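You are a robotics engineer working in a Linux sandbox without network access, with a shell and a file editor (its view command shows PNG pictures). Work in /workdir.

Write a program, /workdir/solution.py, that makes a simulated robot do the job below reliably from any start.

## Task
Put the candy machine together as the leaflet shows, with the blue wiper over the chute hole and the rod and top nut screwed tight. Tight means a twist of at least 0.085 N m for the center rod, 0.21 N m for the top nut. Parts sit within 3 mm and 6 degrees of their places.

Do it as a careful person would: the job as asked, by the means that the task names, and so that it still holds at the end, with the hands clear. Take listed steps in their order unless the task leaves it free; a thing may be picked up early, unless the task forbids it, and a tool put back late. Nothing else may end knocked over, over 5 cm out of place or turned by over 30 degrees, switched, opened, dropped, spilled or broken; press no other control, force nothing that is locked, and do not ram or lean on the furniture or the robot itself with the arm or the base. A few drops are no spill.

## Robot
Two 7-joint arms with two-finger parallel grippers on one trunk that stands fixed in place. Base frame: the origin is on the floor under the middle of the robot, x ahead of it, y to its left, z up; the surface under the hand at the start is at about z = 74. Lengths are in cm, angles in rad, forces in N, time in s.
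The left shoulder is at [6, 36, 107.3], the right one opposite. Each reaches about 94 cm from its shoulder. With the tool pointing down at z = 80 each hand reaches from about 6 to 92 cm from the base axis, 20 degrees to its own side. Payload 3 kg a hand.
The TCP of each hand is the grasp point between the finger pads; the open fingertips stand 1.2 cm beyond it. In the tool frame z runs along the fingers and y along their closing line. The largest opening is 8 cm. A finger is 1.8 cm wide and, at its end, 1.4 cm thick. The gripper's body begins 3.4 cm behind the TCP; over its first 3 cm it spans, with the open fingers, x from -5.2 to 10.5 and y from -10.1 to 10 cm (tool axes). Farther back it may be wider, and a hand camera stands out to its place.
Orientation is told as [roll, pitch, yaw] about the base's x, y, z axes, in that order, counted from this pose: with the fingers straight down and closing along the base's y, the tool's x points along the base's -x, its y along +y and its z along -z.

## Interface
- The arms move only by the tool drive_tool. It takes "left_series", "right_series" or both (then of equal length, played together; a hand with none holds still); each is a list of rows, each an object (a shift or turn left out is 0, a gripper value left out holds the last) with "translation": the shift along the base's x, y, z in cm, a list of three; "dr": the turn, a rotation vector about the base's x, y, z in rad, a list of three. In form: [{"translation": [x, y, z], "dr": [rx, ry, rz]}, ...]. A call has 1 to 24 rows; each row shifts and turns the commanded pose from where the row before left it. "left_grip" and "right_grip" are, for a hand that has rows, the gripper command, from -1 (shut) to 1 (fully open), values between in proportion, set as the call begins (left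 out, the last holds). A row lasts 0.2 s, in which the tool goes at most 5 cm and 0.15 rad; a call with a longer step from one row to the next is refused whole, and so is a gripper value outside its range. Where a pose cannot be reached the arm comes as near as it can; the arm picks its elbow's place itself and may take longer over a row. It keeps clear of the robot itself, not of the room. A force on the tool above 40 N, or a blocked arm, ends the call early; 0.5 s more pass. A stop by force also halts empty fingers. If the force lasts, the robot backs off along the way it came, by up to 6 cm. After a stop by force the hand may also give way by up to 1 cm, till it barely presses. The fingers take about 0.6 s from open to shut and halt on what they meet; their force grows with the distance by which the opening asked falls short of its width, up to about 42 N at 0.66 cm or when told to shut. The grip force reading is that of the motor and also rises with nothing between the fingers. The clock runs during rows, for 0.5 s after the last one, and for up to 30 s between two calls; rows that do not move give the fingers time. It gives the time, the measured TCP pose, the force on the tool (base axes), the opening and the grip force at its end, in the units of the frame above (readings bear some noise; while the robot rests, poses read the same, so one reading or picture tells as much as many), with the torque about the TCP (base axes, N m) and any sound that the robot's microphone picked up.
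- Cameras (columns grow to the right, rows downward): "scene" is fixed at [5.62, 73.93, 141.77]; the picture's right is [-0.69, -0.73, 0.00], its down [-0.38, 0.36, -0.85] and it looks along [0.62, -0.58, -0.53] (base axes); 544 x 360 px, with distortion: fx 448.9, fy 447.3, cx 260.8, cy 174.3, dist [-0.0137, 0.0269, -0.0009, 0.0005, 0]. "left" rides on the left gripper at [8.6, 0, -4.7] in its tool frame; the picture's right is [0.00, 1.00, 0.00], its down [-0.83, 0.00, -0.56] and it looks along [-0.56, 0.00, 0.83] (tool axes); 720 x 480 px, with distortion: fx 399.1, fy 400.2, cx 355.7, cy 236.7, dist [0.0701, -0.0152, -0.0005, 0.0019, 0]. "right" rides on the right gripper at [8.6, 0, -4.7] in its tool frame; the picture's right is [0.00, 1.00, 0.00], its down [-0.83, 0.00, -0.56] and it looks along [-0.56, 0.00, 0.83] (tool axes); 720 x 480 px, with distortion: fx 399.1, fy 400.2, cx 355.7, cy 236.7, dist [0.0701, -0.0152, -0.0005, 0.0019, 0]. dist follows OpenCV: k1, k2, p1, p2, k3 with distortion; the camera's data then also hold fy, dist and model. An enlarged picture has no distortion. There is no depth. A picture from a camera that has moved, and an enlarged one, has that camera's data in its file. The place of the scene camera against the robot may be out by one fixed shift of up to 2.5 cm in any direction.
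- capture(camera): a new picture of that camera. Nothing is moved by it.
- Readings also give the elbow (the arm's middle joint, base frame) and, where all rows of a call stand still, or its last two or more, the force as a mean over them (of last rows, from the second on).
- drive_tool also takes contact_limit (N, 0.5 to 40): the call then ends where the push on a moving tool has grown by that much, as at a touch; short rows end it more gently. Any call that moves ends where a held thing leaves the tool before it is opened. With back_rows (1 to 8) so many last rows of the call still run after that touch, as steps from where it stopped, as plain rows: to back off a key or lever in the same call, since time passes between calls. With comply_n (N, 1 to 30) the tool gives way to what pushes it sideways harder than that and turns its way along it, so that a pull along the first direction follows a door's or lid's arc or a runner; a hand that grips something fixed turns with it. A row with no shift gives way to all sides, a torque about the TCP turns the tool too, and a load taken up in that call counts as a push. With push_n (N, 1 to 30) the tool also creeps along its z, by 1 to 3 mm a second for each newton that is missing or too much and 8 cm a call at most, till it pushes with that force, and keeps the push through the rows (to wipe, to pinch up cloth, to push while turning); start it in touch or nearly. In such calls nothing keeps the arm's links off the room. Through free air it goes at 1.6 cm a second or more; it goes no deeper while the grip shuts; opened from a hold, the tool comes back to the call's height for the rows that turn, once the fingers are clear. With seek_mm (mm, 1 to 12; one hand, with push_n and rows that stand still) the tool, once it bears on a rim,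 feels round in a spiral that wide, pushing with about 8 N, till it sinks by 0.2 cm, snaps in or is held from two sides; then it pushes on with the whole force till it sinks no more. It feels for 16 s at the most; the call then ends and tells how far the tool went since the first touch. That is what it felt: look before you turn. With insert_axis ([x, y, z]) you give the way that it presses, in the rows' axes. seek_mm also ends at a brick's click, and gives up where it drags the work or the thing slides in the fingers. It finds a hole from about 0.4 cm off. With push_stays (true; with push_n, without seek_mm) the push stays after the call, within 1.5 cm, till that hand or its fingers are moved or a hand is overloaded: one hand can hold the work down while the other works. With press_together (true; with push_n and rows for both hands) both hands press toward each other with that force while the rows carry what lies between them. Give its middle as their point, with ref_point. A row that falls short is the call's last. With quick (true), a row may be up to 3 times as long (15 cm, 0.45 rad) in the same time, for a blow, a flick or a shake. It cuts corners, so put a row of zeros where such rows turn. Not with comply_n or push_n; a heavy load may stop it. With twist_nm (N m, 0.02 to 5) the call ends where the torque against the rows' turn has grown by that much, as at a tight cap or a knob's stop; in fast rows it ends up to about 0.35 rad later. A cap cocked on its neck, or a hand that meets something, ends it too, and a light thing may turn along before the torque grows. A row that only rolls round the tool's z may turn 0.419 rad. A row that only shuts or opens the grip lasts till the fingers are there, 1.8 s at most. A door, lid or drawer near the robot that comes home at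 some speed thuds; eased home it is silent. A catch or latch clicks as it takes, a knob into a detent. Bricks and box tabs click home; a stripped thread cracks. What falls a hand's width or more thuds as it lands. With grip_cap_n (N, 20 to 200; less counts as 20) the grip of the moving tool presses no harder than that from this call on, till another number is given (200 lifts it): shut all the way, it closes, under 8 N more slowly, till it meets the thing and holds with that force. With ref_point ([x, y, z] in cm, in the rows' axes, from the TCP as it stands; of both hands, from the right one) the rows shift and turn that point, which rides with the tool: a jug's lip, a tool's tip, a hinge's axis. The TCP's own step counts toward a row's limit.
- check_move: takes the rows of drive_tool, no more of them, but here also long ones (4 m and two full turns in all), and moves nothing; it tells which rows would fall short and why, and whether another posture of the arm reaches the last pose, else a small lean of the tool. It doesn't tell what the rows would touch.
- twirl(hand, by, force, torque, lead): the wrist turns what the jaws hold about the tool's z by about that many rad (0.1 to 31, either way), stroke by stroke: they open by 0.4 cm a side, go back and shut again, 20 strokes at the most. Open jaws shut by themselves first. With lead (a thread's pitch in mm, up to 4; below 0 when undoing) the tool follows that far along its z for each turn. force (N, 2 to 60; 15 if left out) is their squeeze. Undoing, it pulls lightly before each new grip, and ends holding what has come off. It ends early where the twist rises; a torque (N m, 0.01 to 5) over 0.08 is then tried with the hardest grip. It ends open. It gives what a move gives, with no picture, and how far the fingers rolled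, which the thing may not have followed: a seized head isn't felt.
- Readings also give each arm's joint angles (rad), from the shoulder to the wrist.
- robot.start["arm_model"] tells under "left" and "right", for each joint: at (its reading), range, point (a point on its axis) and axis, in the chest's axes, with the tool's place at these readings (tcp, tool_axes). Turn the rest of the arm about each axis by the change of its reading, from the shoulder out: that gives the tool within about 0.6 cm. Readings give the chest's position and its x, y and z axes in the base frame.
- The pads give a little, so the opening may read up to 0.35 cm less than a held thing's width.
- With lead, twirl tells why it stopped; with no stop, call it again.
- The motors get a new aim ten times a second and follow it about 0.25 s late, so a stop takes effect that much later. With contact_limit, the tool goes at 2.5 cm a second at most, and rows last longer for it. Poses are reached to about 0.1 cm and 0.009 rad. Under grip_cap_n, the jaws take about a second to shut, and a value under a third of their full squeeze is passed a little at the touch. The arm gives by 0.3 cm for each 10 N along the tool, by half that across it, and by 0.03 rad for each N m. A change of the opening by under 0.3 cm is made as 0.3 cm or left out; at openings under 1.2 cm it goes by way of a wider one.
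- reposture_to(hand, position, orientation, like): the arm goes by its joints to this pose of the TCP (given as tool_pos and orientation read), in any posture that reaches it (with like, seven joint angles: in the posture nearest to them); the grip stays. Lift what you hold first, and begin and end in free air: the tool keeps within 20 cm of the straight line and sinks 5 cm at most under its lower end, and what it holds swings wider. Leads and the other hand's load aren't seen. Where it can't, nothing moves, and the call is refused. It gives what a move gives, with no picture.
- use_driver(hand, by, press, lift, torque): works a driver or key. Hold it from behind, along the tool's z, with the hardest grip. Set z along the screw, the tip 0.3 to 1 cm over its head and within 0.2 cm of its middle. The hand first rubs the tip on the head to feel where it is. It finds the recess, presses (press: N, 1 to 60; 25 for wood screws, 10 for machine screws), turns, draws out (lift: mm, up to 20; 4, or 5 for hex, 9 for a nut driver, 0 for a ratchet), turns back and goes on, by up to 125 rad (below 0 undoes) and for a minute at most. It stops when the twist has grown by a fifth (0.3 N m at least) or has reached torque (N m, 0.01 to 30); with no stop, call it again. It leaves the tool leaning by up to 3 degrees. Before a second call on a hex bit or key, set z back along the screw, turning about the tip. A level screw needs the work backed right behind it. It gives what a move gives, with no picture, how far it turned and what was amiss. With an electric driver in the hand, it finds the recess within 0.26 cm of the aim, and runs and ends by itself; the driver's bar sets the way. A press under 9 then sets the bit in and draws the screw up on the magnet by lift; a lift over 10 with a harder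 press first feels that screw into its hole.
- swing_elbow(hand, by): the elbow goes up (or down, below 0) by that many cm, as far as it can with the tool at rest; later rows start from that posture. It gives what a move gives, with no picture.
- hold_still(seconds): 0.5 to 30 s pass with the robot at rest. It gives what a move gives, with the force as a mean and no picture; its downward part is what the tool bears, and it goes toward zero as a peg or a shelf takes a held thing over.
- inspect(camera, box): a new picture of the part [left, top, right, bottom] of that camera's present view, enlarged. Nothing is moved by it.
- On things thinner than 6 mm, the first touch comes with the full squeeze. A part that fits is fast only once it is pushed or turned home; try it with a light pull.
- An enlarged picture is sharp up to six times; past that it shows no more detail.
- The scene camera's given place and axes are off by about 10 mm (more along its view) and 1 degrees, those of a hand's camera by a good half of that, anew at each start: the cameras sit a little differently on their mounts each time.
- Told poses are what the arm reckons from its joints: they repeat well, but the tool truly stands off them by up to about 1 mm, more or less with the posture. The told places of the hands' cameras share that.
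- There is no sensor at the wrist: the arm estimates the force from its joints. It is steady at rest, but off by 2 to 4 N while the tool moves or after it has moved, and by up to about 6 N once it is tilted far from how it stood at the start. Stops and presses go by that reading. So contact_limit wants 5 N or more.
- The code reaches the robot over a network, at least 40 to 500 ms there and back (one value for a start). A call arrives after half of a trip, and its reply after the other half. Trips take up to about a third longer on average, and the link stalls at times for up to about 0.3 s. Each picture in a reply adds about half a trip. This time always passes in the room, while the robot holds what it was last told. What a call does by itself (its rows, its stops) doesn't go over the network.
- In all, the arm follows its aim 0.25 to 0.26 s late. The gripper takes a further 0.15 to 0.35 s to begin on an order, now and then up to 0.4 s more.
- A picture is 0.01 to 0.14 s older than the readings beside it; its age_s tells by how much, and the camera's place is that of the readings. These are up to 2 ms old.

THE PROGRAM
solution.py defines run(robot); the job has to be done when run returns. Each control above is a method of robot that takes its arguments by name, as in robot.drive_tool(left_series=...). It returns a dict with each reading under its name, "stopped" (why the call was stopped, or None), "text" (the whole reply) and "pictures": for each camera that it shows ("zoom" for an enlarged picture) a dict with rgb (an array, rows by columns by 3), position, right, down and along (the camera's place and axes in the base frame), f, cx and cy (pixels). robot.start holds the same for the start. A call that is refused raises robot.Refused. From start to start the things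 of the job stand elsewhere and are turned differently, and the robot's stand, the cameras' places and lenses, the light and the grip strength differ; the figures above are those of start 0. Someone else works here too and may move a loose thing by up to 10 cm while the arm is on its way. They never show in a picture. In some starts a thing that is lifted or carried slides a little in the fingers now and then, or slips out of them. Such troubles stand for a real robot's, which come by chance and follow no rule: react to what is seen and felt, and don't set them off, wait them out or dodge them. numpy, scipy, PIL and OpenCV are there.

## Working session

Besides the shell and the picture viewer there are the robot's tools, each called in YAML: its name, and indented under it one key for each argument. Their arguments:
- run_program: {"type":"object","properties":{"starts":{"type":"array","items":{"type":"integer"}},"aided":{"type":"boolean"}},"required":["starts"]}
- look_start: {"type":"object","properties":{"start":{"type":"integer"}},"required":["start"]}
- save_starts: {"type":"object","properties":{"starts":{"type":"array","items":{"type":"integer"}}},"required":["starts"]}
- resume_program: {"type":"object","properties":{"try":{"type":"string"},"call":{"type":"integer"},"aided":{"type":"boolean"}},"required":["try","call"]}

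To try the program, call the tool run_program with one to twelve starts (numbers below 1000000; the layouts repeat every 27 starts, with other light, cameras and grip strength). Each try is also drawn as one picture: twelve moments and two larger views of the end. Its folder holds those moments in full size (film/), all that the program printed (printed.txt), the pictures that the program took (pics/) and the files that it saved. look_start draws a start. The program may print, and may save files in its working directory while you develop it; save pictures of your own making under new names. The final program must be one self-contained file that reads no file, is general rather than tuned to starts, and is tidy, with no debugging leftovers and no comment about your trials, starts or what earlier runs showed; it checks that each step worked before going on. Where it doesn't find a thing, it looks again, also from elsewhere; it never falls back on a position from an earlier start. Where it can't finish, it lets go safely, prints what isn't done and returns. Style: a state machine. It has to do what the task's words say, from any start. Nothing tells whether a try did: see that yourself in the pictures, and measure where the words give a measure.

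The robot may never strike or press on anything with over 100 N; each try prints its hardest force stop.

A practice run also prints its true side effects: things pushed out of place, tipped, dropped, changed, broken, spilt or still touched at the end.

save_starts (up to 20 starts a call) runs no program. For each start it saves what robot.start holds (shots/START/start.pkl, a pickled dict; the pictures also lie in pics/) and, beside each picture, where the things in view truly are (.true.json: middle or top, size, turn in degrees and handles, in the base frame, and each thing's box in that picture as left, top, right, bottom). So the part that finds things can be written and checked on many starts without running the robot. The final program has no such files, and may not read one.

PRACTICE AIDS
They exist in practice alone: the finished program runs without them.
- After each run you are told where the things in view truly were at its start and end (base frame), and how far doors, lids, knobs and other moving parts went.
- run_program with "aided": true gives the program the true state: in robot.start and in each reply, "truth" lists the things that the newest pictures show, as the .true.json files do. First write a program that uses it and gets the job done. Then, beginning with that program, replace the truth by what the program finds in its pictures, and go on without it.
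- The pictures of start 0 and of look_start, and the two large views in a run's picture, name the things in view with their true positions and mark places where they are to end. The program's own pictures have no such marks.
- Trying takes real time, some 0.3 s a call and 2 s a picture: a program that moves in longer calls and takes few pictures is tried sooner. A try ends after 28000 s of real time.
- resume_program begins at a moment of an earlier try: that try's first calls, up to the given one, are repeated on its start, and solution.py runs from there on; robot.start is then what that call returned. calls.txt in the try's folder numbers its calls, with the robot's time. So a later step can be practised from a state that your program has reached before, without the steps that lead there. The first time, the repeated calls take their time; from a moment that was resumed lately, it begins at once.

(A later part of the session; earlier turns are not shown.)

```bash
cd /workdir; cat src/a_geometry.py src/b_models.py
```

```text
"""Assembles the candy machine of the leaflet with a two-armed robot.

Every part is found by fitting a model of its edges to hand camera pictures. The
same fit tells how a part sits in the fingers and whether it ended in its place.
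Lengths are in cm and angles in rad; a pose is a 4 x 4 matrix.
"""
import itertools
from collections import namedtuple
from dataclasses import dataclass
from functools import cached_property

import cv2
import numpy as np
from scipy.optimize import least_squares
from scipy.spatial.transform import Rotation

UP = np.array([0.0, 0.0, 1.0])
rad = np.radians
norm = np.linalg.norm
inverse = np.linalg.inv


# ---------------------------------------------------------------- geometry

def unit(v):
    return v / np.maximum(norm(v, axis=-1, keepdims=True), 1e-9)


def dot(a, b):
    return (a * b).sum(-1)


def turn(vector):
    return Rotation.from_rotvec(vector).as_matrix()


def turn_of(matrix):
    return Rotation.from_matrix(matrix[..., :3, :3]).as_rotvec()


def turn_onto(a, b):
    """The shortest rotation that takes direction a to direction b."""
    axis = np.cross(a, b)
    return turn(unit(axis) * np.arctan2(norm(axis), np.dot(a, b)))


def pose(position=(0, 0, 0), rotation=np.eye(3)):
    T = np.eye(4)
    T[:3, :3], T[:3, 3] = rotation, position
    return T


def spin(angle):
    return pose(rotation=turn(UP * angle))


def lift(height):
    return pose(UP * height)


def apply(T, points):
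    return np.asarray(points, float) @ T[:3, :3].T + T[:3, 3]


def heading(angle):
    return np.array([np.cos(angle), np.sin(angle), 0.0])


def bearing(v):
    return np.arctan2(v[1], v[0])


def wrap(angle, period=2 * np.pi):
    return (angle + period / 2) % period - period / 2


def angle_between(a, b):
    return np.arctan2(norm(np.cross(a, b)), np.dot(a, b))


def lean_of(T):
    """The angle of a pose's z axis from straight up."""
    return angle_between(T[:3, 2], UP)


def polygon(radius, corners, phase=0.0, centre=(0, 0)):
    a = phase + np.arange(corners) * 2 * np.pi / corners
    return np.c_[np.cos(a), np.sin(a)] * radius + centre


def box(x0, x1, y0, y1):
    return np.array([[x0, y0], [x1, y0], [x1, y1], [x0, y1]], float)


# ---------------------------------------------------------------- shapes

class Region:
    """A filled polygon that answers quickly whether points lie in it."""
    CELL = 0.02

    def __init__(self, outline):
        outline = np.asarray(outline, float)
        self.corner = outline.min(0) - 3 * self.CELL
        cells = (outline - self.corner) / self.CELL
        self.grid = np.zeros(cells.max(0).astype(int)[::-1] + 4, np.uint8)
        cv2.fillPoly(self.grid, [np.round(cells).astype(np.int32)], 1)

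    def holds(self, a, b):
        rows, columns = self.grid.shape
        i = np.clip((b - self.corner[1]) / self.CELL + 0.5, 0, rows - 1).astype(int)
        j = np.clip((a - self.corner[0]) / self.CELL + 0.5, 0, columns - 1).astype(int)
        return self.grid[i, j] > 0


class Shape:
    """A solid round its z axis, with prisms added or cut, and the edges that it shows."""

    def __init__(self, radius, height, profile=None, spacing=0.2, keyed=False):
        self.radius, self.height, self.spacing, self.keyed = radius, height, spacing, keyed
        self.middle = UP * height / 2
        self.lathe = None if profile is None else Region(profile)
        self.prisms, self.blocks = [], []
        self.points, self.tangents = np.zeros((0, 3)), np.zeros((0, 3))
        self.flanks = np.zeros((0, 4))
        self.bulges = []

    def prism(self, outline, z0, z1, solid=True):
        self.prisms.append((Region(outline), z0, z1, solid))
        self.blocks.append([(x, y, z) for x, y in outline for z in (z0, z1)])

    def _edge(self, points, tangents):
        self.points = np.r_[self.points, points]
        self.tangents = np.r_[self.tangents, tangents]

    def _steps(self, length):
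        count = max(1, int(round(length / self.spacing)))
        return (np.arange(count)[:, None] + 0.5) / count

    def line(self, a, b):
        a, b = np.array(a, float), np.array(b, float)
        points = a + self._steps(norm(b - a)) * (b - a)
        self._edge(points, np.tile(unit(b - a), (len(points), 1)))

    def outline(self, corners, z):
        for a, b in zip(corners, np.roll(corners, -1, 0)):
            self.line([*a, z], [*b, z])

    def uprights(self, corners, z0, z1):
        for a in corners:
            self.line([*a, z0], [*a, z1])

    def rim(self, r, z, centre=(0, 0), span=(-np.pi, np.pi)):
        a = span[0] + self._steps(r * (span[1] - span[0]))[:, 0] * (span[1] - span[0])
        c, s = np.cos(a), np.sin(a)
        self._edge(np.c_[centre[0] + r * c, centre[1] + r * s, z + 0 * a], np.c_[-s, c, 0 * a])

    def flank(self, *profile):
        """A round wall, whose outline in a picture depends on the viewpoint."""
        for a, b in itertools.pairwise(np.array(profile, float)):
            points = a + self._steps(norm(b - a)) * (b - a)
            self.flanks = np.r_[self.flanks, np.c_[points, np.tile(unit(b - a), (len(points), 1))]]

    def bulge(self, radius, half_height, centre, z0, z1):
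        """An ellipsoid's wall between the heights z0 and z1."""
        self.bulges.append((np.array([radius, radius, half_height]), UP * centre, z0, z1))

    def edges(self, eye):
        """Points and directions of all edges and outlines as seen from eye."""
        r, z, dr, dz = self.flanks.T
        cosine = (dz * r - dr * (z - eye[2])) / (dz * np.hypot(*eye[:2]) + 1e-9)
        points, tangents = [self.points], [self.tangents]
        seen = abs(cosine) < 0.98
        for side in (1, -1):
            a = bearing(eye) + side * np.arccos(cosine[seen])
            c, s = np.cos(a), np.sin(a)
            points.append(np.c_[r[seen] * c, r[seen] * s, z[seen]])
            tangents.append(np.c_[dr[seen] * c, dr[seen] * s, dz[seen]])
        for axes, centre, z0, z1 in self.bulges:
            to_eye = (eye - centre) / axes
            share = 1 / max(to_eye @ to_eye, 1.01)
            a = 2 * np.pi * self._steps(2 * np.pi * axes[0])
            u, v = turn_onto(UP, unit(to_eye)).T[:2]
            ring = centre + axes * (share * to_eye + np.sqrt(1 - share) * (np.cos(a) * u + np.sin(a) * v))
            kept = (ring[:, 2] > z0) & (ring[:, 2] < z1)
            points.append(ring[kept])
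            tangents.append(unit(axes * (np.cos(a) * v - np.sin(a) * u))[kept])
        points, tangents = np.concatenate(points), np.concatenate(tangents)
        return points, tangents, np.arange(len(points)) >= len(self.points)

    def holds(self, points):
        x, y, z = np.moveaxis(points, -1, 0)
        inside = self.lathe.holds(np.hypot(x, y), z) if self.lathe else np.zeros(z.shape, bool)
        for region, z0, z1, solid in self.prisms:
            inside[(z > z0) & (z < z1) & region.holds(x, y)] = solid
        return inside

    def hides(self, points, eye, start=0.0):
        """Whether the solid lies between the points and the eye (all in its own frame)."""
        rays = unit(eye - points)
        bound = np.hypot(self.radius, self.height / 2)
        closest = ((self.middle - points) * rays).sum(1)
        near = np.maximum(closest - bound, start)
        far = np.maximum(np.minimum(closest + bound, norm(eye - points, axis=1)), near)
        depth = near[:, None] + (far - near)[:, None] * np.linspace(0, 1, 90)
        return self.holds(points[:, None] + depth[..., None] * rays[:, None]).any(1)


# ---------------------------------------------------------------- models of the things

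def turned(profile, rims, flanks, spacing, keyed=False):
    """A shape from its profile, with the indices of its sharp rims and its round walls."""
    profile = np.array(profile, float)
    shape = Shape(*profile.max(0), profile, spacing, keyed)
    for i in rims:
        shape.rim(*profile[i])
    for i in flanks:
        shape.flank(profile[i], profile[i + 1])
    return shape


def hexagon(across_flats):
    return polygon(across_flats / np.sqrt(3), 6)


def square(side):
    return polygon(side / np.sqrt(2), 4, np.pi / 4)


def gear_shape():
    shape = Shape(2.45, 2.8, [(0, 0), (2.2, 0), (2.2, 0.78), (0, 0.78)], 0.12, keyed=True)
    hub = hexagon(2.2)
    shape.prism(hub, 0.7, 2.78)
    shape.prism(polygon(0.55, 24), -1, 4, solid=False)
    shape.uprights(hub, 0.78, 2.78)
    for z in (0.78, 2.78):
        shape.outline(hub, z)
    for z in (0, 2.78):
        shape.rim(0.547, z)
    for a in np.arange(24) * np.pi / 12:
        tooth = box(2.2, 2.44, -0.117, 0.117) @ turn(UP * a)[:2, :2].T
        shape.prism(tooth, 0, 0.78)
        shape.line([*tooth[1], 0], [*tooth[1], 0.78])
        for z in (0, 0.78):
            shape.rim(2.2, z, span=(a + 0.06, a + 0.2))
            for start, end in itertools.pairwise(tooth):
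                shape.line([*start, z], [*end, z])
    return shape


def wheel_shape():
    shape = turned([(0, 0), (4.4, 0), (4.4, 1.1), (1.853, 1.1), (1.853, 2.395), (0, 2.395)],
                   [1, 2, 3, 4], [1, 3], 0.2, keyed=True)
    for centre in polygon(3.095, 6):
        shape.prism(polygon(0.98, 24, 0, centre), -1, 3, solid=False)
        shape.rim(0.977, 0, centre)
        shape.rim(0.977, 1.1, centre)
    shape.spacing = 0.1
    hole = hexagon(2.307)
    shape.prism(hole, -1, 3, solid=False)
    shape.outline(hole, 0)
    shape.outline(hole, 2.395)
    shape.uprights(hole, 0, 2.395)
    return shape


def wiper_shape():
    """The hub stands on the z axis and the fan points along x."""
    shape = turned([(0, 0), (1.3, 0), (1.3, 1.7), (0, 1.7)], [2], [1], 0.1, keyed=True)
    shape.radius = 4.4
    half = 1.043
    shape.prism([(0, 0)] + [4.39 * heading(a)[:2] for a in np.linspace(-half, half, 20)], 0, 0.24)
    shape.prism(square(0.77), -1, 3, solid=False)
    shape.outline(square(0.77), 0)
    shape.outline(square(0.77), 1.7)
    shape.rim(1.3, 0, span=(1.1, 2 * np.pi - 1.1))
    shape.rim(1.3, 0.24, span=(-1, 1))
    shape.spacing = 0.15
    for z in (0, 0.24):
        shape.rim(4.39, z, span=(-half, half))
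        for a in (-half, half):
            shape.line(1.3 * heading(a) + UP * z, 4.39 * heading(a) + UP * z)
    return shape


def rod_shape(foot=0.0):
    profile = [(0, 0), (0.697, 0), (0.697, 1.58), (0.697, 8.58), (0.28, 8.58), (0.28, 10.7), (0.2, 10.9), (0, 10.9)]
    shape = turned(np.add(profile, (0, foot)), [], [1, 2, 4], 0.16)
    shape.spacing = 0.07
    for r, z in ((0.697, 0), (0.697, 1.58), (0.697, 8.58), (0.24, 10.85)):
        shape.rim(r, foot + z)
    return shape


def globe_shape():
    """Clear, so it hides nothing."""
    shape = Shape(6.6, 11.15, None, 0.25)
    shape.bulge(6.53, 5.72, 4.41, 1.0, 9.5)
    shape.bulge(6.24, 5.45, 4.41, 1.2, 9.3)
    shape.rim(5.18, 0)
    shape.spacing = 0.14
    for r in (2.39, 2.7):
        shape.rim(r, 11.15)
        shape.flank((r, 9.9), (r, 11.15))
    return shape


def lid_shape():
    shape = turned([(0.357, 0), (2.17, 0), (2.17, 0.59), (2.895, 0.59), (2.895, 1.39), (0.357, 1.595)],
                   [1, 3, 4], [1, 3], 0.14)
    shape.spacing = 0.07
    shape.rim(0.357, 1.595)
    return shape


def nut_shape():
    return turned([(0.3, 0), (0.79, 0), (0.79, 0.63), (1.4, 0.63), (1.4, 1.53), (1.2, 1.99), (0, 2.25), (0, 1.4),
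                   (0.3, 1.4)], [0, 1, 3, 4, 5], [1, 3, 4], 0.08)


def dish_shape():
    return turned([(0, 0), (2.097, 0), (2.097, 0.73), (2.7, 2.0), (2.537, 2.0), (1.89, 0.3), (0, 0.3)],
                  [1, 3, 4, 5], [1, 2], 0.14)


SEAT_X, FLOOR_Z, LEDGE_Z, RIM_Z, SQUARE_Z, POST_Z = 9.41, 6.98, 9.56, 10.1, 11.9, 13.1


def machine_shape():
    """The base stands on the table with its post on the z axis and its chute along x."""
    shape = turned([(0, 0), (6.2, 0), (6.2, 0.95), (5.9, 0.95), (5.4, 7.5), (5.7, LEDGE_Z), (5.7, RIM_Z),
                    (5.284, RIM_Z), (5.284, LEDGE_Z), (4.583, LEDGE_Z), (4.583, FLOOR_Z), (0.5, FLOOR_Z),
                    (0.5, 10.07), (0.3, 10.07), (0.3, POST_Z), (0, POST_Z)], [5, 6, 7, 9], [], 0.25, keyed=True)
    shape.radius = 7.0
    shape.spacing = 0.12
    shape.rim(1.04, FLOOR_Z, (3.1, 0))
    shape.rim(0.506, 10.07)
    shape.flank((0.31, 12.0), (0.31, 12.9))
    shape.prism(square(0.685), 10, SQUARE_Z)
    shape.outline(square(0.685), SQUARE_Z)
    shape.uprights(square(0.685), 10.07, SQUARE_Z)
    shape.prism(box(5, 6.39, -1.6, 1.6), 3.45, 5.49)
    for side in (-1.608, 1.608):
        shape.line([6.39, side, 3.45], [6.39, side, 5.49])
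    for z in (3.45, 5.49):
        shape.line([6.39, -1.608, z], [6.39, 1.608, z])
    shape.spacing = 0.2
    for r in (2.237, 2.597):
        shape.rim(r, 1.306, (SEAT_X, 0))
    shape.rim(3.36, 0.32, (SEAT_X, 0), (-1.2, 1.2))
    return shape


LEAFLET_LEAN, LEAFLET_HALF = rad(30), 21.0


def leaflet_shape():
    """Its foot lies along y, and it faces x."""
    shape = Shape(LEAFLET_HALF, 1.0, None, 0.6, keyed=True)
    top = 29.7 * np.array([-np.sin(LEAFLET_LEAN), 0, np.cos(LEAFLET_LEAN)])
    left, right = np.array([[0, -LEAFLET_HALF, 0.3], [0, LEAFLET_HALF, 0.3]])
    for a, b in itertools.pairwise([left + top, left, right, right + top]):
        shape.line(a, b)
    return shape


def pads_shape(width):
    """The edges of the two dark finger pads in the tool frame, at an opening."""
    shape = Shape(6.0, 0.6, None, 0.05, keyed=True)
    for side in (-1, 1):
        for a, b in (((0.862, 0.949, -0.45), (0.862, 0.949, 0.85)), ((0.89, 0.1, -0.55), (0.89, 0.8, -0.55)),
                     ((-0.89, 0.1, -0.54), (-0.89, 0.72, -0.54)), ((0.72, 0.1, 1.097), (0.72, 0.8, 1.097)),
                     ((0.7, 0.804, -0.583), (-0.7, 0.804, -0.583)), ((-0.35, 0, -0.53), (-0.78, 0, -0.53))):
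            shape.line(*((np.array(p) + [0, width / 2, 0]) * [1, side, 1] for p in (a, b)))
    return shape


def fingers_shape(width):
    """The room that the fingers take up in the tool frame, for what they hide."""
    shape = Shape(width / 2 + 3.5, 1.4)
    shape.middle = np.zeros(3)
    for side in (-1, 1):
        for z0, z1, half, inner, outer in ((-0.65, 1.28, 0.95, -0.04, 1.55), (-1.6, -0.6, 1.05, 0.6, 2.1),
                                           (-3.5, -1.6, 1.15, 0.6, 2.9)):
            shape.prism(box(-half, half, side * (width / 2 + inner), side * (width / 2 + outer)), z0, z1)
    return shape


MACHINE = machine_shape()
FITTED_ROD = rod_shape(SQUARE_Z)
```

```bash
cd /workdir; cat src/c_vision.py src/d_hand.py
```

```text
# ---------------------------------------------------------------- fitting shapes to pictures

Fit = namedtuple('Fit', 'pose support')
Sight = namedtuple('Sight', 'points tangents')


class View:
    """A picture without distortion, its camera's pose, and what may stand in the way."""
    DIRECTIONS = 8

    def __init__(self, picture, camera, screens=()):
        rgb = picture['rgb']
        self.filled = np.ones(rgb.shape[:2], np.float32)
        self.f, self.centre = picture['f'], np.array([picture['cx'], picture['cy']])
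        if 'dist' in picture:
            lens = np.array([[self.f, 0, picture['cx']], [0, picture['fy'], picture['cy']], [0, 0, 1]])
            ideal = lens.copy()
            ideal[1, 1] = self.f
            rgb, self.filled = (cv2.undistort(layer, lens, np.array(picture['dist']), None, ideal)
                                for layer in (rgb, self.filled))
        self.rgb = rgb
        self.size = np.array(rgb.shape[1::-1])
        self.camera, self.eye = camera, camera[:3, 3]
        self.screens = list(screens)
        self._blurred, self._fields = {}, {}

    def project(self, points):
        local = (points - self.eye) @ self.camera[:3, :3]
        return self.f * local[..., :2] / np.maximum(local[..., 2:], 0.5) + self.centre

    def rays(self, pixels):
        xy = (np.asarray(pixels, float) - self.centre) / self.f
        return unit(np.concatenate([xy, np.ones_like(xy[..., :1])], -1) @ self.camera[:3, :3].T)

    def at_height(self, pixels, z):
        rays = self.rays(pixels)
        return self.eye + rays * (z - self.eye[2]) / np.minimum(rays[..., 2:], -1e-3)

    def scale(self, point):
        """Pixels per cm at a point."""
        return self.f / max((point - self.eye) @ self.camera[:3, 2], 2.0)

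    def contains(self, pixels, margin=4):
        return ((pixels > margin) & (pixels < self.size - 1 - margin)).all(-1)

    def free(self, hulls=()):
        """1 where the picture shows the room; 0 on the fingers, on the hulls and beyond its border."""
        free = (self.filled > 0.99).astype(np.float32)
        fingers = [apply(place, corners) for shape, place in self.screens[:1] for corners in shape.blocks]
        for corners in [*fingers, *hulls]:
            cv2.fillConvexPoly(free, cv2.convexHull(self.project(corners).astype(np.int32)), 0)
        return cv2.erode(free, np.ones((7, 7), np.uint8), borderValue=0)

    @cached_property
    def tones(self):
        """Redness, blueness and brightness as logarithms, against those of the wood in the picture."""
        red, green, blue = np.moveaxis(np.log(cv2.GaussianBlur(self.rgb.astype(np.float32), (0, 0), 0.8) + 4), -1, 0)
        tones = np.stack([red - green, blue - green, green], -1)
        sample = tones[::6, ::6][self.free()[::6, ::6] > 0]
        yellowness = sample[:, 0].clip(max=0.3) - sample[:, 1]
        return tones - np.median(sample[yellowness > np.percentile(yellowness, 80) - 0.2], 0)

    def blurred(self, sigma):
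        """The picture on a tone scale that favours dark areas, and its gradient noise."""
        step = max(0, round(2 * np.log2(sigma / 0.8)))
        if step not in self._blurred:
            tones = np.log(self.rgb.astype(np.float32) + 24)
            tones = cv2.GaussianBlur(tones, (0, 0), 0.8 * 2 ** (step / 2))
            noise = np.median(norm(tones[1::3, ::3][:100] - tones[::3, ::3][:100], axis=-1))
            self._blurred[step] = tones, noise + 2e-4
        return self._blurred[step]

    def edge_field(self, slack):
        """For each direction and place, how clear an edge lies within slack pixels."""
        step = max(0, round(np.log2(slack / 1.5)))
        if step not in self._fields:
            shrink = 2 ** max(0, step - 1)
            tones, noise = self.blurred(max(1.1, 0.5 * shrink))
            gx, gy = (cv2.Sobel(tones, cv2.CV_32F, *d) / 8 for d in ((1, 0), (0, 1)))
            xx, yy, xy = (gx * gx).sum(-1), (gy * gy).sum(-1), (gx * gy).sum(-1)
            layers = []
            for a in np.arange(self.DIRECTIONS) * np.pi / self.DIRECTIONS:
                c, s = np.cos(a), np.sin(a)
                across = np.sqrt(abs(s * s * xx + c * c * yy - 2 * c * s * xy))
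                along = np.sqrt(abs(c * c * xx + s * s * yy + 2 * c * s * xy))
                edge = np.maximum(across - 1.2 * along - noise, 0).astype(np.float32)
                edge = cv2.dilate(edge / (edge + 5 * noise), np.ones((shrink + 1,) * 2, np.uint8))
                edge = cv2.GaussianBlur(edge[::shrink, ::shrink], (0, 0), 1.2 if step else 0.7)
                layers.append(edge - 0.5 * cv2.blur(edge, (15, 15)))
            self._fields[step] = np.stack(layers), shrink
        return self._fields[step]

    def sight(self, shape, T):
        """The edge points of a shape at pose T that this view should show."""
        eye = apply(inverse(T), self.eye)
        points, tangents, smooth = shape.edges(eye)
        world = apply(T, points)
        seen = self.contains(self.project(world))
        seen &= norm(np.cross(unit(points - eye), tangents), axis=1) > 0.25
        outward = unit(points * [1, 1, 0]) * np.where(smooth, 0.06, 0.0)[:, None]
        seen[seen] = ~shape.hides((points + outward)[seen], eye, 0.12)
        for other, place in self.screens:
            into = inverse(place)
            seen[seen] = ~other.hides(apply(into, world[seen]), apply(into, self.eye), 0.05)
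        return Sight(points[seen], tangents[seen])

    def edges_near(self, pixels, normals, reach):
        """Offsets and strengths of the three best edges across each point."""
        step = max(0.5, reach / 9)
        tones, noise = self.blurred(max(0.8, 0.9 * step))
        offsets = np.arange(-11, 12) * step
        tangents = normals[:, ::-1] * [1, -1]
        lines = []
        for side in (-1.5, 0, 1.5):
            at = pixels[:, None] + offsets[:, None] * normals[:, None] + side * max(step, 1) * tangents[:, None]
            lines.append(cv2.remap(tones, at.astype(np.float32), None, cv2.INTER_CUBIC, None, cv2.BORDER_REPLICATE))
        mean = sum(lines) / 3
        slope = norm(mean[:, 2:] - mean[:, :-2], axis=-1) / (2 * step)
        sideways = norm(lines[2] - lines[0], axis=-1)[:, 2:-2] / (3 * max(step, 1))
        before, here, after = slope[:, :-2], slope[:, 1:-1], slope[:, 2:]
        peak = (here > before) & (here >= after) & (here > 1.8 * noise) & (sideways < 0.6 * here)
        place = offsets[2:-2] + step * 0.5 * (before - after) / np.minimum(before - 2 * here + after, -1e-9)
        strength = np.where(peak, here / (here + 8 * noise), 0)
        best = np.argsort(-strength, 1)[:, :3]
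        return np.take_along_axis(place, best, 1), np.take_along_axis(strength, best, 1)


def picture_normals(view, points, tangents):
    pixels = view.project(points)
    return pixels, unit(view.project(points + 0.01 * tangents) - pixels)[:, ::-1] * [1, -1]


def nudged(T, steps, pivot):
    """Poses moved by steps (shift, then rotation vector) about a point of their own."""
    T = np.broadcast_to(T, steps.shape[:-1] + (4, 4))
    moved = T.copy()
    moved[..., :3, :3] = turn(steps[..., 3:]) @ T[..., :3, :3]
    moved[..., :3, 3] += steps[..., :3] + (T[..., :3, :3] - moved[..., :3, :3]) @ pivot
    return moved


def paired(shapes, views):
    """Each view with its shape; shapes is one for all views, or a list."""
    return list(zip(shapes if isinstance(shapes, list) else itertools.repeat(shapes), views))


def support(shapes, T, views, tolerance=0.04):
    """The share of the edges that should show at this pose and do."""
    found = []
    for shape, view in paired(shapes, views):
        sight = view.sight(shape, T)
        if len(sight.points):
            pixels, normals = picture_normals(view, apply(T, sight.points), sight.tangents @ T[:3, :3].T)
            limit = max(1.0, tolerance * view.scale(apply(T, shape.middle)))
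            offsets, strengths = view.edges_near(pixels, normals, 3 * limit)
            found.append((np.minimum(2.5 * strengths, 1) * np.exp(-0.5 * (offsets / limit) ** 2)).max(1))
    return float(np.concatenate(found).sum() / (sum(map(len, found)) + 8)) if found else 0.0


def refine(shapes, T, views, reaches=(0.3, 0.15, 0.08), spread=(2, 2, 2, 1, 1, 1), axes=np.eye(3), anchor=None):
    """Moves a pose till its edges lie on those in the views.

    spread tells how far the shifts along the axes and the turns about them may
    plausibly stray from the anchor pose.
    """
    anchor = T if anchor is None else anchor
    stiffness = np.kron(np.eye(2), axes.T) / np.maximum(spread, 1e-4)[:, None]
    for reach in reaches:
        matches = []
        for shape, view in paired(shapes, views):
            sight = view.sight(shape, T)
            if len(sight.points):
                pixels, normals = picture_normals(view, apply(T, sight.points), sight.tangents @ T[:3, :3].T)
                span = max(3.0, reach * view.scale(apply(T, shape.middle)))
                matches.append((view, sight.points, pixels, normals, span, *view.edges_near(pixels, normals, span)))
        for width in (0.7, 0.5, 0.35, 0.25, 0.18):
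            pivot = apply(T, shape.middle)
            rows = [stiffness]
            errors = [stiffness @ np.r_[apply(anchor, shape.middle) - pivot, turn_of(anchor @ inverse(T))]]
            for view, points, pixels, normals, span, offsets, strengths in matches:
                world = apply(T, points)
                now = view.project(world)
                gaps = offsets - ((now - pixels) * normals).sum(1, keepdims=True)
                weights = strengths / (1 + (gaps / (width * span)) ** 2) ** 2
                pick = np.arange(len(gaps)), weights.argmax(1)
                weight = np.sqrt(weights[pick]) / (width * span)
                slope = np.stack([((view.project(world + 1e-3 * d) - now) * normals).sum(1) for d in np.eye(3)], 1) / 1e-3
                rows.append(np.c_[slope, np.cross(world - pivot, slope)] * weight[:, None])
                errors.append(gaps[pick] * weight)
            step = np.linalg.lstsq(np.concatenate(rows), np.concatenate(errors), rcond=None)[0]
            T = nudged(T, step, shape.middle)
    return Fit(T, support(shapes, T, views))


def likeness(shape, poses, sights, slack):
    """A quick, blurred measure of edge support for many poses at once."""
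    total, count = np.zeros(len(poses)), 8
    for view, sight in sights:
        field, shrink = view.edge_field(slack * view.scale(apply(poses[0], shape.middle)))
        keep = np.linspace(0, len(sight.points) - 1, min(len(sight.points), 130)).astype(int)
        rotations = poses[:, :3, :3].transpose(0, 2, 1)
        world = sight.points[keep] @ rotations + poses[:, None, :3, 3]
        pixels = view.project(world)
        ahead = view.project(world + 0.02 * sight.tangents[keep] @ rotations) - pixels
        layer = np.round(np.arctan2(ahead[..., 1], ahead[..., 0]) * len(field) / np.pi).astype(int) % len(field)
        u, v = np.moveaxis(np.clip(np.round(pixels / shrink), 0, np.array(field.shape[:0:-1]) - 1).astype(int), -1, 0)
        total += (field[layer, v, u] * view.contains(pixels)).sum(1)
        count += len(keep)
    return total / count


def scatter(shape, guess, spread, samples, axes):
    """Poses within a spread of shifts and turns; the last turn is about the shape's own axis."""
    steps = np.random.default_rng(0).uniform(-1, 1, (samples, 6)) * spread
    steps[0] = 0
    poses = nudged(guess, steps * [1, 1, 1, 1, 1, 0] @ np.kron(np.eye(2), axes.T), shape.middle)
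    poses[:, :3, :3] = poses[:, :3, :3] @ turn(steps[:, 5:] * UP)
    return poses


def search(shape, guess, views, spread, samples=2500, keep=3, grain=1.0, axes=np.eye(3)):
    """The best fit within about the given spread of a guessed pose."""
    chance = np.random.default_rng(0)
    spread = np.array(spread, float)
    poses = scatter(shape, guess, spread, samples, axes)
    sights = [(view, view.sight(shape, guess)) for view in views]
    lever = np.array([1, 1, 1] + [1 / shape.radius] * 3)
    for slack in grain * np.array([0.35, 0.2, 0.1]):
        leaders = distinct(shape, poses, likeness(shape, poses, sights, slack), 12, 1.5 * slack)
        steps = chance.normal(size=(len(leaders), 90, 6)) * np.minimum(0.6 * slack * lever, spread / 2)
        steps[:, 0] = 0
        poses = nudged(np.repeat(leaders, 90, 0), steps.reshape(-1, 6) @ np.kron(np.eye(2), axes.T), shape.middle)
    leaders = distinct(shape, poses, likeness(shape, poses, sights, 0.08 * grain), keep, 0.25 * grain)
    reaches = grain * np.array([0.3, 0.15, 0.08])
    return best_fit(refine(shape, T, views, reaches, spread, axes) for T in leaders)


def search_among(shape, guesses, views, spread, samples=2500):
    """The best fit round the likeliest of several guesses."""
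    def promise(guess):
        sights = [(view, view.sight(shape, guess)) for view in views]
        return likeness(shape, scatter(shape, guess, np.array(spread), 700, np.eye(3)), sights, 0.35).max()

    likeliest = sorted(guesses, key=promise)[-3:] if len(guesses) > 3 else guesses
    return best_fit(search(shape, guess, views, spread, samples, 2) for guess in likeliest)


def best_fit(fits):
    return max(fits, key=lambda fit: fit.support)


def distinct(shape, poses, scores, count, apart):
    """The best poses that differ from one another by more than apart (cm, at the rim)."""
    marks = (poses[:, :3] @ np.array([[0, 0, shape.radius], [0, 0, 0], [0, shape.height, 0], [1, 1, 1]]))
    marks[:, :, 2] *= shape.keyed
    chosen, scores = [], scores.copy()
    while len(chosen) < count and np.isfinite(scores.max()):
        chosen.append(scores.argmax())
        scores[norm(marks - marks[chosen[-1]], axis=1).max(1) < apart] = -np.inf
    return poses[chosen]


# ---------------------------------------------------------------- the hands

DOWN = np.diag([-1.0, 1.0, -1.0])
CAMERA_SLANT = rad(34.25)
NOMINAL_MOUNT = pose([8.56, 0, -4.69], turn([0, -CAMERA_SLANT, 0]) @ turn(UP * np.pi / 2))
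PICTURE = np.array([720, 480])
WIDEST = 8.0
UPPER_ARM, FOREARM, FOREARM_KINK = 32.65, 39.27, rad(12.1)
WRIST_BACK, WRIST_ASIDE, WRIST_RANGE = 20.7, 8.8, rad(162)


def tool_pose(position, yaw=0.0, pitch=0.0):
    """The fingers point down; pitch leans the wrist away from the camera's side."""
    return pose(position, turn(UP * yaw) @ turn([0, pitch, 0]) @ DOWN)


def lean_and_yaw(T):
    """A tool's orientation as a turn about the upright, then a lean about a level axis."""
    lean = turn_onto(-UP, T[:3, 2])
    return turn_of(lean), bearing(-(lean.T @ T[:3, 0]))


class Hand:
    """One arm with its gripper and its camera."""

    def __init__(self, robot, side):
        self.robot, self.side = robot, side
        start = robot.start
        self.shoulder = np.add(start['chest position'], start['arm_model'][side]['point'][0])
        self.middle_yaw = rad(-45 if side == 'left' else 45)
        self.mount = NOMINAL_MOUNT
        self.lens = {key: start['pictures'][side][key] for key in ('f', 'cx', 'cy')}
        self.note(start)
        self.pose = self.measured

    def note(self, reply):
        side = self.side
        rotation = Rotation.from_euler('xyz', reply[side + '_orientation']).as_matrix()
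        self.measured = pose(reply[side + '_tool_pos'], rotation @ DOWN)
        self.width = reply[side + '_width']
        self.force = np.array(reply[side + '_force'])
        self.torque = np.array(reply[side + '_wrist_torque'])
        self.joints = np.array(reply[side + '_joint angles'])
        self.elbow = np.array(reply[side + '_elbow'])
        self.reply = reply
        return reply

    def own_move(self, control, **options):
        """Runs a control that chooses the tool's way by itself."""
        reply = self.note(getattr(self.robot, control)(hand=self.side, **options))
        self.pose = self.measured
        return reply

    def rows(self, path):
        return [{'translation': (b[:3, 3] - a[:3, 3]).tolist(), 'dr': turn_of(b @ inverse(a)).tolist()}
                for a, b in itertools.pairwise([self.pose, *path])]

    def drive(self, path, **options):
        """Goes through the poses, a row each. Tells why it was stopped, if it was."""
        for first in range(0, len(path), 24):
            piece = path[first:first + 24]
            reply = self.note(self.robot.drive_tool(**{self.side + '_series': self.rows(piece)}, **options))
            self.pose = piece[-1]
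            short = norm((self.measured - self.pose)[:3, 3]) > 0.7 or norm(turn_of(self.measured @ inverse(self.pose))) > 0.05
            if reply['stopped'] or short:
                self.pose = self.measured
                return reply['stopped'] or 'it fell short'
        return None

    def posture(self, poses):
        """With the elbow up: reach to spare, the wrist's bend, and its turn from the middle of its range."""
        z = poses[..., :3, 2]
        flange = poses[..., :3, 3] - WRIST_BACK * z - self.shoulder
        forearm = unit(flange)
        for _ in range(3):
            ahead = forearm + 0.35 * unit(flange)
            outward = unit(ahead - dot(ahead, z)[..., None] * z)
            wrist = flange - WRIST_ASIDE * outward
            reach = norm(wrist, axis=-1)
            cosine = (FOREARM ** 2 + reach ** 2 - UPPER_ARM ** 2) / (2 * FOREARM * reach)
            dip = np.arccos(np.clip(cosine, -1, 1)) - np.arcsin(wrist[..., 2] / reach) + FOREARM_KINK
            forearm = np.cos(dip)[..., None] * unit(wrist * [1, 1, 0]) - np.sin(dip)[..., None] * UP
        bend = np.arctan2(dot(forearm, outward), dot(forearm, z))
        yaw = np.arctan2(dot(outward, -poses[..., :3, 1]), dot(outward, -poses[..., :3, 0]))
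        return UPPER_ARM + FOREARM - reach, bend, wrap(yaw - self.middle_yaw)

    def ease(self, poses):
        """How far inside the arm's limits the poses lie, in about cm."""
        spare, bend, yaw = self.posture(poses)
        return np.min([spare, 1.6 + 4 * bend, 12 * (WRIST_RANGE - abs(yaw))], 0)

    def way(self, start, end, step=4.0, turn_step=0.13):
        """Poses on a straight line, turning the way round that the wrist allows."""
        (lean0, yaw0), (lean1, yaw1) = lean_and_yaw(start), lean_and_yaw(end)
        swing = wrap(bearing(end[:3, 3] - self.shoulder) - bearing(start[:3, 3] - self.shoulder))
        yaw = self.posture(end)[2] - self.posture(start)[2] + swing
        yaw += wrap(yaw1 - yaw0 - yaw)
        shift = end[:3, 3] - start[:3, 3]
        count = int(np.ceil(max(norm(shift) / step, np.hypot(abs(yaw), 1.3 * norm(lean1 - lean0)) / turn_step, 0.5)))
        return [pose(start[:3, 3] + share * shift,
                     turn(lean0 + share * (lean1 - lean0)) @ turn(UP * (yaw0 + share * yaw)) @ DOWN)
                for share in np.arange(1, count + 1) / count]

    def move(self, target, step=4.0, **options):
        return self.drive(self.way(self.pose, target, step), **options)

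    def shift(self, by, step=4.0, **options):
        return self.move(pose(by) @ self.pose, step, **options)

    def settle(self, target, tolerance=0.03):
        """Works against the joints' friction till the tool stands at the target."""
        self.move(target, 0.5)
        for _ in range(6):
            error = target[:3, 3] - self.measured[:3, 3]
            if norm(error[:2]) < tolerance and abs(error[2]) < 3 * tolerance:
                return
            self.shift(np.clip(0.6 * error, -0.2, 0.2))

    def set_width(self, width, **options):
        command = float(np.clip(2 * width / WIDEST - 1, -1, 1))
        self.drive([self.pose], **{self.side + '_grip': command}, **options)

    def rest(self, seconds=0.5):
        self.note(self.robot.hold_still(seconds=seconds))

    def picture(self, box=None):
        if box is None:
            return self.robot.capture(camera=self.side)['pictures'][self.side]
        return self.robot.inspect(camera=self.side, box=[int(edge) for edge in box])['pictures']['zoom']

    def look(self, point=None, size=None, screens=()):
        """A view of everything, or an enlarged one of about size cm round a point."""
        self.rest()
        box = None
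        if point is not None:
            x, y, z = apply(inverse(self.measured @ self.mount), point)
            f = self.lens['f'] / max(z, 1.0)
            half = np.clip(f * size / 2, 40, 240) * PICTURE / PICTURE[1]
            centre = np.clip([self.lens['cx'] + f * x, self.lens['cy'] + f * y], half, PICTURE - half)
            box = np.r_[centre - half, centre + half]
        return View(self.picture(box), self.measured @ self.mount, [(fingers_shape(self.width), self.measured), *screens])

    def can_follow(self, corners):
        """Asks the robot whether the tool can go through these poses."""
        path = [T for a, b in itertools.pairwise([self.pose, *corners]) for T in self.way(a, b, 20, 0.5)]
        return 'fall short' not in self.robot.check_move(**{self.side + '_series': self.rows(path[:24])})['text']

    def follow(self, corners):
        path = []
        for a, b in itertools.pairwise([self.pose, *corners]):
            if not np.allclose(a, b):
                path += self.way(a, b) + [b]
        return self.drive(path)

    def elbow_swing(self):
        """The angle by which the elbow is off its highest place."""
        axis = unit(apply(self.measured, -WRIST_BACK * UP) - self.shoulder)
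        return abs(np.arcsin(unit(np.cross(axis, self.elbow - self.shoulder)) @ UP))

    def calibrate(self):
        """Finds how the camera sits on the hand from the finger pads in its pictures."""
        shapes, views = [], []
        for width, boxes in ((8, [(70, 340, 280, 480), (440, 340, 650, 480)]), (1.2, [(255, 340, 465, 480)]),
                             (4, [(200, 280, 520, 480)])):
            self.set_width(width)
            self.rest()
            for box in boxes:
                shapes.append(pads_shape(self.width))
                views.append(View(self.picture(box), NOMINAL_MOUNT))
        rough = search(shapes[-1], np.eye(4), views[-1:], [1.6, 1.2, 1.8, 0.005, 0.005, 0.005], 20000, grain=0.5)
        fit = refine(shapes, rough.pose, views, (0.1, 0.06, 0.04, 0.02, 0.02), (2, 2, 2, 0.1, 0.1, 0.1))
        self.mount = inverse(fit.pose) @ NOMINAL_MOUNT
        return fit.support
```

```bash
cd /workdir; cat src/e_room.py src/f_plan.py
```

```text
# ---------------------------------------------------------------- the parts and the room that things take up

class Solid:
    """A box, or with two half sizes a cylinder, that tells how far points are from it."""

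    def __init__(self, T, half, corners, rounding=0.0):
        self.into, self.half, self.rounding = inverse(T), np.array(half) - rounding, rounding
        self.corners = apply(T, corners)

    def distance(self, points):
        local = abs(apply(self.into, points))
        if len(self.half) == 2:
            local = np.stack([np.hypot(local[..., 0], local[..., 1]), local[..., 2]], -1)
        beyond = local - self.half
        return norm(np.maximum(beyond, 0), axis=-1) + np.minimum(beyond.max(-1), 0) - self.rounding


def drum(T, radius, z0, z1, rounding=0.0):
    half = (z1 - z0) / 2
    corners = [hoop(radius - rounding * (1 - np.cos(a)), side * (half - rounding * (1 - np.sin(a))), 0.5)
               for side in (-1, 1) for a in (0, 0.5, 1)]
    return Solid(T @ lift(z0 + half), (radius, half), np.concatenate(corners), rounding)


def block(T, x0, x1, y0, y1, z0, z1):
    low, high = np.array([x0, y0, z0]), np.array([x1, y1, z1])
    half = (high - low) / 2
    return Solid(T @ pose(low + half), half, half * list(itertools.product((-1, 1), repeat=3)))


def grid(x0, x1, y0, y1, z0, z1, spacing=1.4):
    """Points on the faces of a box."""
    axes = [np.linspace(a, b, int(np.ceil(abs(b - a) / spacing)) + 1) for a, b in ((x0, x1), (y0, y1), (z0, z1))]
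    points = np.array(list(itertools.product(*axes)))
    return points[(np.isclose(points, [x0, y0, z0]) | np.isclose(points, [x1, y1, z1])).any(1)]


def hoop(radius, z, spacing=1.5):
    corners = polygon(radius, max(6, int(2 * np.pi * radius / spacing)))
    return np.c_[corners, np.full(len(corners), z)]


HAND_BODY = np.concatenate([
    grid(-2, 2, -9.8, 9.8, -3.4, -3.4), grid(-2.7, 2.7, -10.3, 10.3, -6.5, -6.5, 1.8),
    grid(-3.2, 3.2, -10.3, 10.3, -10.5, -10.5, 3.3), grid(-5.2, -3, -1.7, 1.7, -8, -4.1, 2.0),
    [(x, y, z) for x, z in ((9.6, -4.6), (10.9, -6.4), (8.7, -8), (7.3, -6), (5, -7.5)) for y in (-1.3, 1.3)],
    grid(-3.2, 3.2, -9, -9, -15, -11, 3.3),
    hoop(4.5, -11, 2.5), hoop(4.6, -16, 3), hoop(5.5, -21, 3), hoop(5.5, -27, 3)])


def finger_points(width):
    one = np.concatenate([grid(-0.87, 0.87, 0, 1.4, 1.22, 1.22, 0.9), grid(-1, 1, 1.5, 1.5, -0.5, -0.5),
                          grid(-1.05, 1.05, 2.6, 2.6, -2.4, -2.4)]) + [0, width / 2, 0]
    return np.r_[one, one * [1, -1, 1]]


Patch = namedtuple('Patch', 'colour radius centre')
Grip = namedtuple('Grip', 'width z force')


@dataclass(eq=False)
class Part:
    """What is known of a part beforehand, and where it was last seen.

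    patch: the spot of colour that it shows. drums: the room that it takes up.
    seat: its place in the machine's frame. turns: how many like positions it has
    in a full turn, 0 if it is round. above: the height from which it is lowered.
    gates: the heights at which a close fit begins.
    """
    name: str
    shape: Shape
    patch: Patch
    drums: list
    grip: Grip
    seat: np.ndarray
    turns: int
    above: float
    gates: tuple
    pose: np.ndarray = None
    placed: bool = False

    def solids(self):
        return [drum(self.pose, *size) for size in self.drums]

    def points(self):
        return np.concatenate([hoop(radius, z) for radius, z0, z1, *_ in self.drums
                               for z in np.linspace(max(z0, 0), z1, int((z1 - z0) / 3) + 2)])

    def middle(self):
        return apply(self.pose, self.shape.middle)

    def size(self):
        return max(2 * self.shape.radius, self.shape.height)


def list_parts():
    """The parts in the leaflet's order."""
    steel = (-0.18, 0.44, -0.05)
    return [
        Part('gear', gear_shape(), Patch((-0.16, 0.44, -1.5), 2.3, (0, 0, 0.9)), [(2.45, 0, 0.8), (1.3, 0, 2.8)],
             Grip(2.2, 3.1, 40), lift(7.0), 6, 14.0, (SQUARE_Z,)),
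        Part('wheel', wheel_shape(), Patch((-0.18, 0.45, 0.3), 4.3, (0, 0, 1.1)), [(4.4, 0, 1.1), (1.86, 0, 2.4)],
             Grip(3.7, 2.7, 40), lift(7.8), 6, 14.0, (9.8,)),
        Part('wiper', wiper_shape(), Patch((-0.82, 0.92, -0.47), 2.6, (2.2, 0, 0.4)), [(4.4, 0, 0.25), (1.3, 0, 1.7)],
             Grip(2.6, 1.9, 40), lift(10.2), 1, 14.0, (SQUARE_Z,)),
        Part('rod', rod_shape(), Patch(steel, 0.5, (0, 0, 9.3)), [(0.7, 0, 8.6), (0.3, 0, 10.9)],
             Grip(1.4, 7.9, 40), lift(SQUARE_Z), 0, 14.0, (POST_Z,)),
        Part('globe', globe_shape(), Patch((-0.12, 0.23, 0.0), 6.3, (0, 0, 5)), [(6.6, -1.3, 10.1, 5.6), (2.7, 9, 11.15)],
             Grip(5.4, 11.3, 25), lift(LEDGE_Z), 0, 24.0, (RIM_Z,)),
        Part('lid', lid_shape(), Patch((0.84, 0.29, -1.0), 2.8, (0, 0, 1.3)), [(2.9, 0, 1.6)],
             Grip(5.8, 1.8, 25), lift(20.1), 0, 23.7, (22.8, 20.7)),
        Part('nut', nut_shape(), Patch(steel, 1.3, (0, 0, 1.4)), [(1.4, 0, 2.3)],
             Grip(2.8, 1.85, 40), lift(21.7), 0, 23.7, (22.8,)),
        Part('dish', dish_shape(), Patch(steel, 2.6, (0, 0, 1.7)), [(2.7, 0, 2.0)],
             Grip(5.4, 2.3, 20), pose([SEAT_X, 0, 0.95]), 0, 3.0, (1.3,))]


BOARD_Z = 0.9
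AMPLE = 3.0


def carried(poses, points):
    return points @ np.swapaxes(poses[..., :3, :3], -1, -2) + poses[..., None, :3, 3]


class Room:
    """Where the machine, the leaflet and the parts are."""

    def __init__(self):
        self.machine = None
        self.leaflet = []
        self.parts = list_parts()
        self.extras = []
        self.bounds = (-25.0, 20.0, -56.0, 56.0)

    @property
    def table(self):
        return self.machine[2, 3]

    def part(self, name):
        return next(part for part in self.parts if part.name == name)

    def put_leaflet(self, T, half_width):
        leaning = T @ pose(rotation=turn([0, -LEAFLET_LEAN, 0]))
        self.leaflet = [block(leaning, -1.5, 0.1, -half_width, half_width, 0, 30.3),
                        block(T, -15.5, -7, -half_width, half_width, 0, 12), block(T, -7, -3, -half_width, half_width, 0, 5)]

    def solids(self, without=None):
        T = self.machine
        solids = [drum(T, 6.2, 0, 1.0), drum(T, 5.8, 0, RIM_Z), drum(T, 0.5, 0, POST_Z),
                  block(T, 0, 12.8, -3.4, 3.4, 0, 1.3), block(T, 0, 6.45, -1.7, 1.7, 0, 5.5),
                  block(T, -2.2, 2.2, 0, 7.6, 2.7, 5.4), *self.leaflet, *self.extras]
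        for part in self.parts:
            if part is not without and part.pose is not None:
                solids += part.solids()
        return solids

    def walls(self):
        """Whatever lies behind the table and beside it counts as a wall."""
        back, front, left, right = self.bounds
        return [block(self.machine, *ground, 0, 100) for ground in (
            (back - 40, back, left, right), (back, front, left - 40, left), (back, front, right, right + 40))]

    def clearance(self, poses, points, without=None, floor=BOARD_Z):
        """For each pose, how far the points that ride with it stay from everything."""
        world = carried(poses, points)
        least = np.minimum(world[..., 2].min(-1) - self.table - floor, AMPLE)
        centres, extent = world.mean(-2), norm(points - points.mean(0), axis=1).max()
        for solid in self.solids(without) + self.walls():
            near = solid.distance(centres) < extent + AMPLE
            least[near] = np.minimum(least[near], solid.distance(world[near]).min(-1))
        return least

    def screens(self, without=None):
        """What may hide a thing from a camera."""
        return [(MACHINE, self.machine)] + [(part.shape, part.pose) for part in self.parts
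                                            if part is not without and part.pose is not None]


# ---------------------------------------------------------------- planning

YAWS = rad(np.arange(0, 360, 15))
PITCHES = rad(np.arange(-50, 51, 10))
STANDOFF = 6.0
CARRY_Z = 13.5

Grasp = namedtuple('Grasp', 'cost hand tool')


def penalty(value, least, enough):
    """Nothing from enough on, 1 at least, and endless below that."""
    return np.where(value < least, np.inf, (np.maximum(enough - value, 0) / (enough - least)) ** 2)


def shifted(poses, by):
    poses = np.array(poses)
    poses[..., :3, 3] += by
    return poses


def way_out(poses):
    """The most upward direction in which open fingers slide off a thing."""
    closing = poses[..., :3, 1]
    return unit(UP - closing[..., 2:] * closing)


def arm_cost(hand, poses):
    """Grows near the arm's limits, and as the wrist straightens, which makes the elbow wander."""
    return penalty(hand.ease(poses), 0.8, 3.5) + (np.maximum(0.6 - hand.posture(poses)[1], 0) / 0.2) ** 2


def lane_cost(hand, room, tools, out, heights, without=None):
    """The cost of tool poses that are also taken at some heights along a direction."""
    lane = np.array([shifted(tools, height * out) for height in heights])
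    cost = arm_cost(hand, lane).max(0)
    fair = np.isfinite(cost)
    cost[fair] += 2 * penalty(room.clearance(lane[:, fair], HAND_BODY, without).min(0), 0.35, 1.8)
    return cost


def pick_cost(hand, room, part, tools):
    cost = lane_cost(hand, room, tools, way_out(tools), (0, 3, STANDOFF), part)
    fair = np.isfinite(cost)
    tools = tools[fair]
    ground = np.clip(apply(part.pose, part.points())[:, 2].min() - room.table, 0, BOARD_Z)
    fingers = room.clearance(tools, finger_points(opening_for(part)), part, ground - 0.2)
    own = np.min([solid.distance(carried(tools, HAND_BODY)).min(-1) for solid in part.solids()], 0)
    cost[fair] += penalty(fingers, 0.25, 0.5) + penalty(own, 0.25, 0.6)
    return cost


def place_cost(hand, room, part, holds):
    """The cost of tool poses, given in the part's frame, with the part in its seat."""
    tools = room.machine @ part.seat @ holds
    rise = part.above - part.seat[2, 3]
    cost = lane_cost(hand, room, tools, UP, (0, rise / 2, max(rise, STANDOFF)), part)
    slant = np.arccos(-(tools @ NOMINAL_MOUNT)[..., 2, 2])
    return cost + (np.maximum(slant - rad(40), 0) / rad(30)) ** 2


def seatings(part):
    """The turns about its axis at which a part may be seated, as indices into YAWS."""
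    return np.arange(0, len(YAWS), len(YAWS) // (part.turns or len(YAWS)))


def opening_for(part):
    return min(part.grip.width + 1.8, WIDEST)


def plan_grasps(hands, room, part):
    """Grasps that suit both where the part lies and its seat, best first."""
    grasps = []
    for hand, higher in itertools.product(hands, (0.0, 0.3, 0.6)):
        if higher and (part.grip.z > 3 or any(grasp.cost < 3 * higher for grasp in grasps)):
            continue
        holds = np.array([[tool_pose(UP * (part.grip.z + higher), yaw, pitch) for pitch in PITCHES] for yaw in YAWS])
        seated = place_cost(hand, room, part, holds)
        cost = np.min([np.roll(seated, -k, 0) for k in seatings(part)], 0) + (PITCHES / rad(30)) ** 2 + 3 * higher
        if part.name == 'gear':
            cost[abs(wrap(YAWS, np.pi / 3)) > 0.01] = np.inf
        fair = np.isfinite(cost)
        tools = part.pose @ holds[fair]
        cost = cost[fair] + pick_cost(hand, room, part, tools) + 0.1 * abs(hand.posture(tools)[2])
        grasps += [Grasp(c, hand, tool) for c, tool in zip(cost, tools) if np.isfinite(c)]
    return sorted(grasps, key=lambda grasp: grasp.cost)


def plan_route(hand, room, target, load=None):
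    """Legs of a way to the target that keeps clear of everything, or None."""
    start = hand.pose
    points = np.r_[HAND_BODY, finger_points(hand.width)]
    if load is not None:
        points = np.r_[points, apply(inverse(hand.measured) @ load.pose, load.points())]
    ends = np.array([start, target])
    lowest = carried(ends, points)[..., 2].min(1)
    far = norm((target - start)[:2, 3]) > 15
    needed = np.maximum(room.table + CARRY_Z - lowest, 0) * far
    end_clearance, end_ease = room.clearance(ends, points, load), hand.ease(ends)
    for rise, pull in sorted(itertools.product((None, 0, 4, 8, 12, 17, 23), (0, 5, 11, 20)),
                             key=lambda way: (-3 if way[0] is None else way[0]) + 1.5 * way[1]):
        heights = ends[:, 2, 3] + needed
        if rise is not None:
            heights[:] = heights.max() + rise
        inward = unit((hand.shoulder - ends[:, :3, 3]) * [1, 1, 0])
        corners = [start, *shifted(ends, pull * inward + (heights - ends[:, 2, 3])[:, None] * UP), target]
        path = np.array([T for a, b in itertools.pairwise(corners) for T in hand.way(a, b, 1.5, 0.15)])
        gone = norm(path[:, None, :3, 3] - ends[:, :3, 3], axis=-1)
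        if (hand.ease(path) < min(0.8, end_ease.min() - 0.1)).any():
            continue
        wanted = np.minimum((end_clearance - 0.25 + 0.15 * gone).min(1), 2.0)
        if (room.clearance(path, points, load) >= wanted).all():
            return corners[1:]
    return None


def plan_views(hands, room, point, distance, slant, unlike=(), part=None):
    """Tool poses whose camera looks at a point, best first; for a part, with nothing in the way.

    slant is the wanted angle of the sight from straight down; unlike holds camera
    places that the new one should differ from.
    """
    slants = rad(np.arange(0, 71, 10))
    found = []
    for hand in hands:
        tools = np.array([[tool_pose((0, 0, 0), yaw, CAMERA_SLANT - s) for s in slants] for yaw in YAWS])
        cameras = tools @ hand.mount
        back = -cameras[..., :3, 2]
        tools = shifted(tools, point + distance * back - cameras[..., :3, 3])
        cost = 2 * arm_cost(hand, tools) + ((slants - slant) / rad(20)) ** 2
        cost += 0.25 * abs(hand.posture(tools)[2] - hand.posture(hand.pose)[2])
        cost += 0.01 * norm(tools[..., :3, 3] - hand.pose[:3, 3], axis=-1)
        for eye in unlike:
            cost += 3 * penalty(norm(back - unit(eye - point), axis=-1), 0.2, 0.7)
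        fair = np.isfinite(cost)
        tools, back, cost = tools[fair], back[fair], cost[fair]
        cost += penalty(room.clearance(tools, np.r_[HAND_BODY, finger_points(hand.width)], floor=CARRY_Z - 2), 1.8, 3.0)
        if part is not None:
            sight = point + back[:, None] * np.linspace(3, distance, 14)[:, None]
            cost += 3 * penalty(np.min([solid.distance(sight).min(1) for solid in room.solids(part)], 0), 0, 2.5)
        found += [Grasp(c, hand, tool) for c, tool in zip(cost, tools) if np.isfinite(c)]
    return sorted(found, key=lambda view: view.cost)
```

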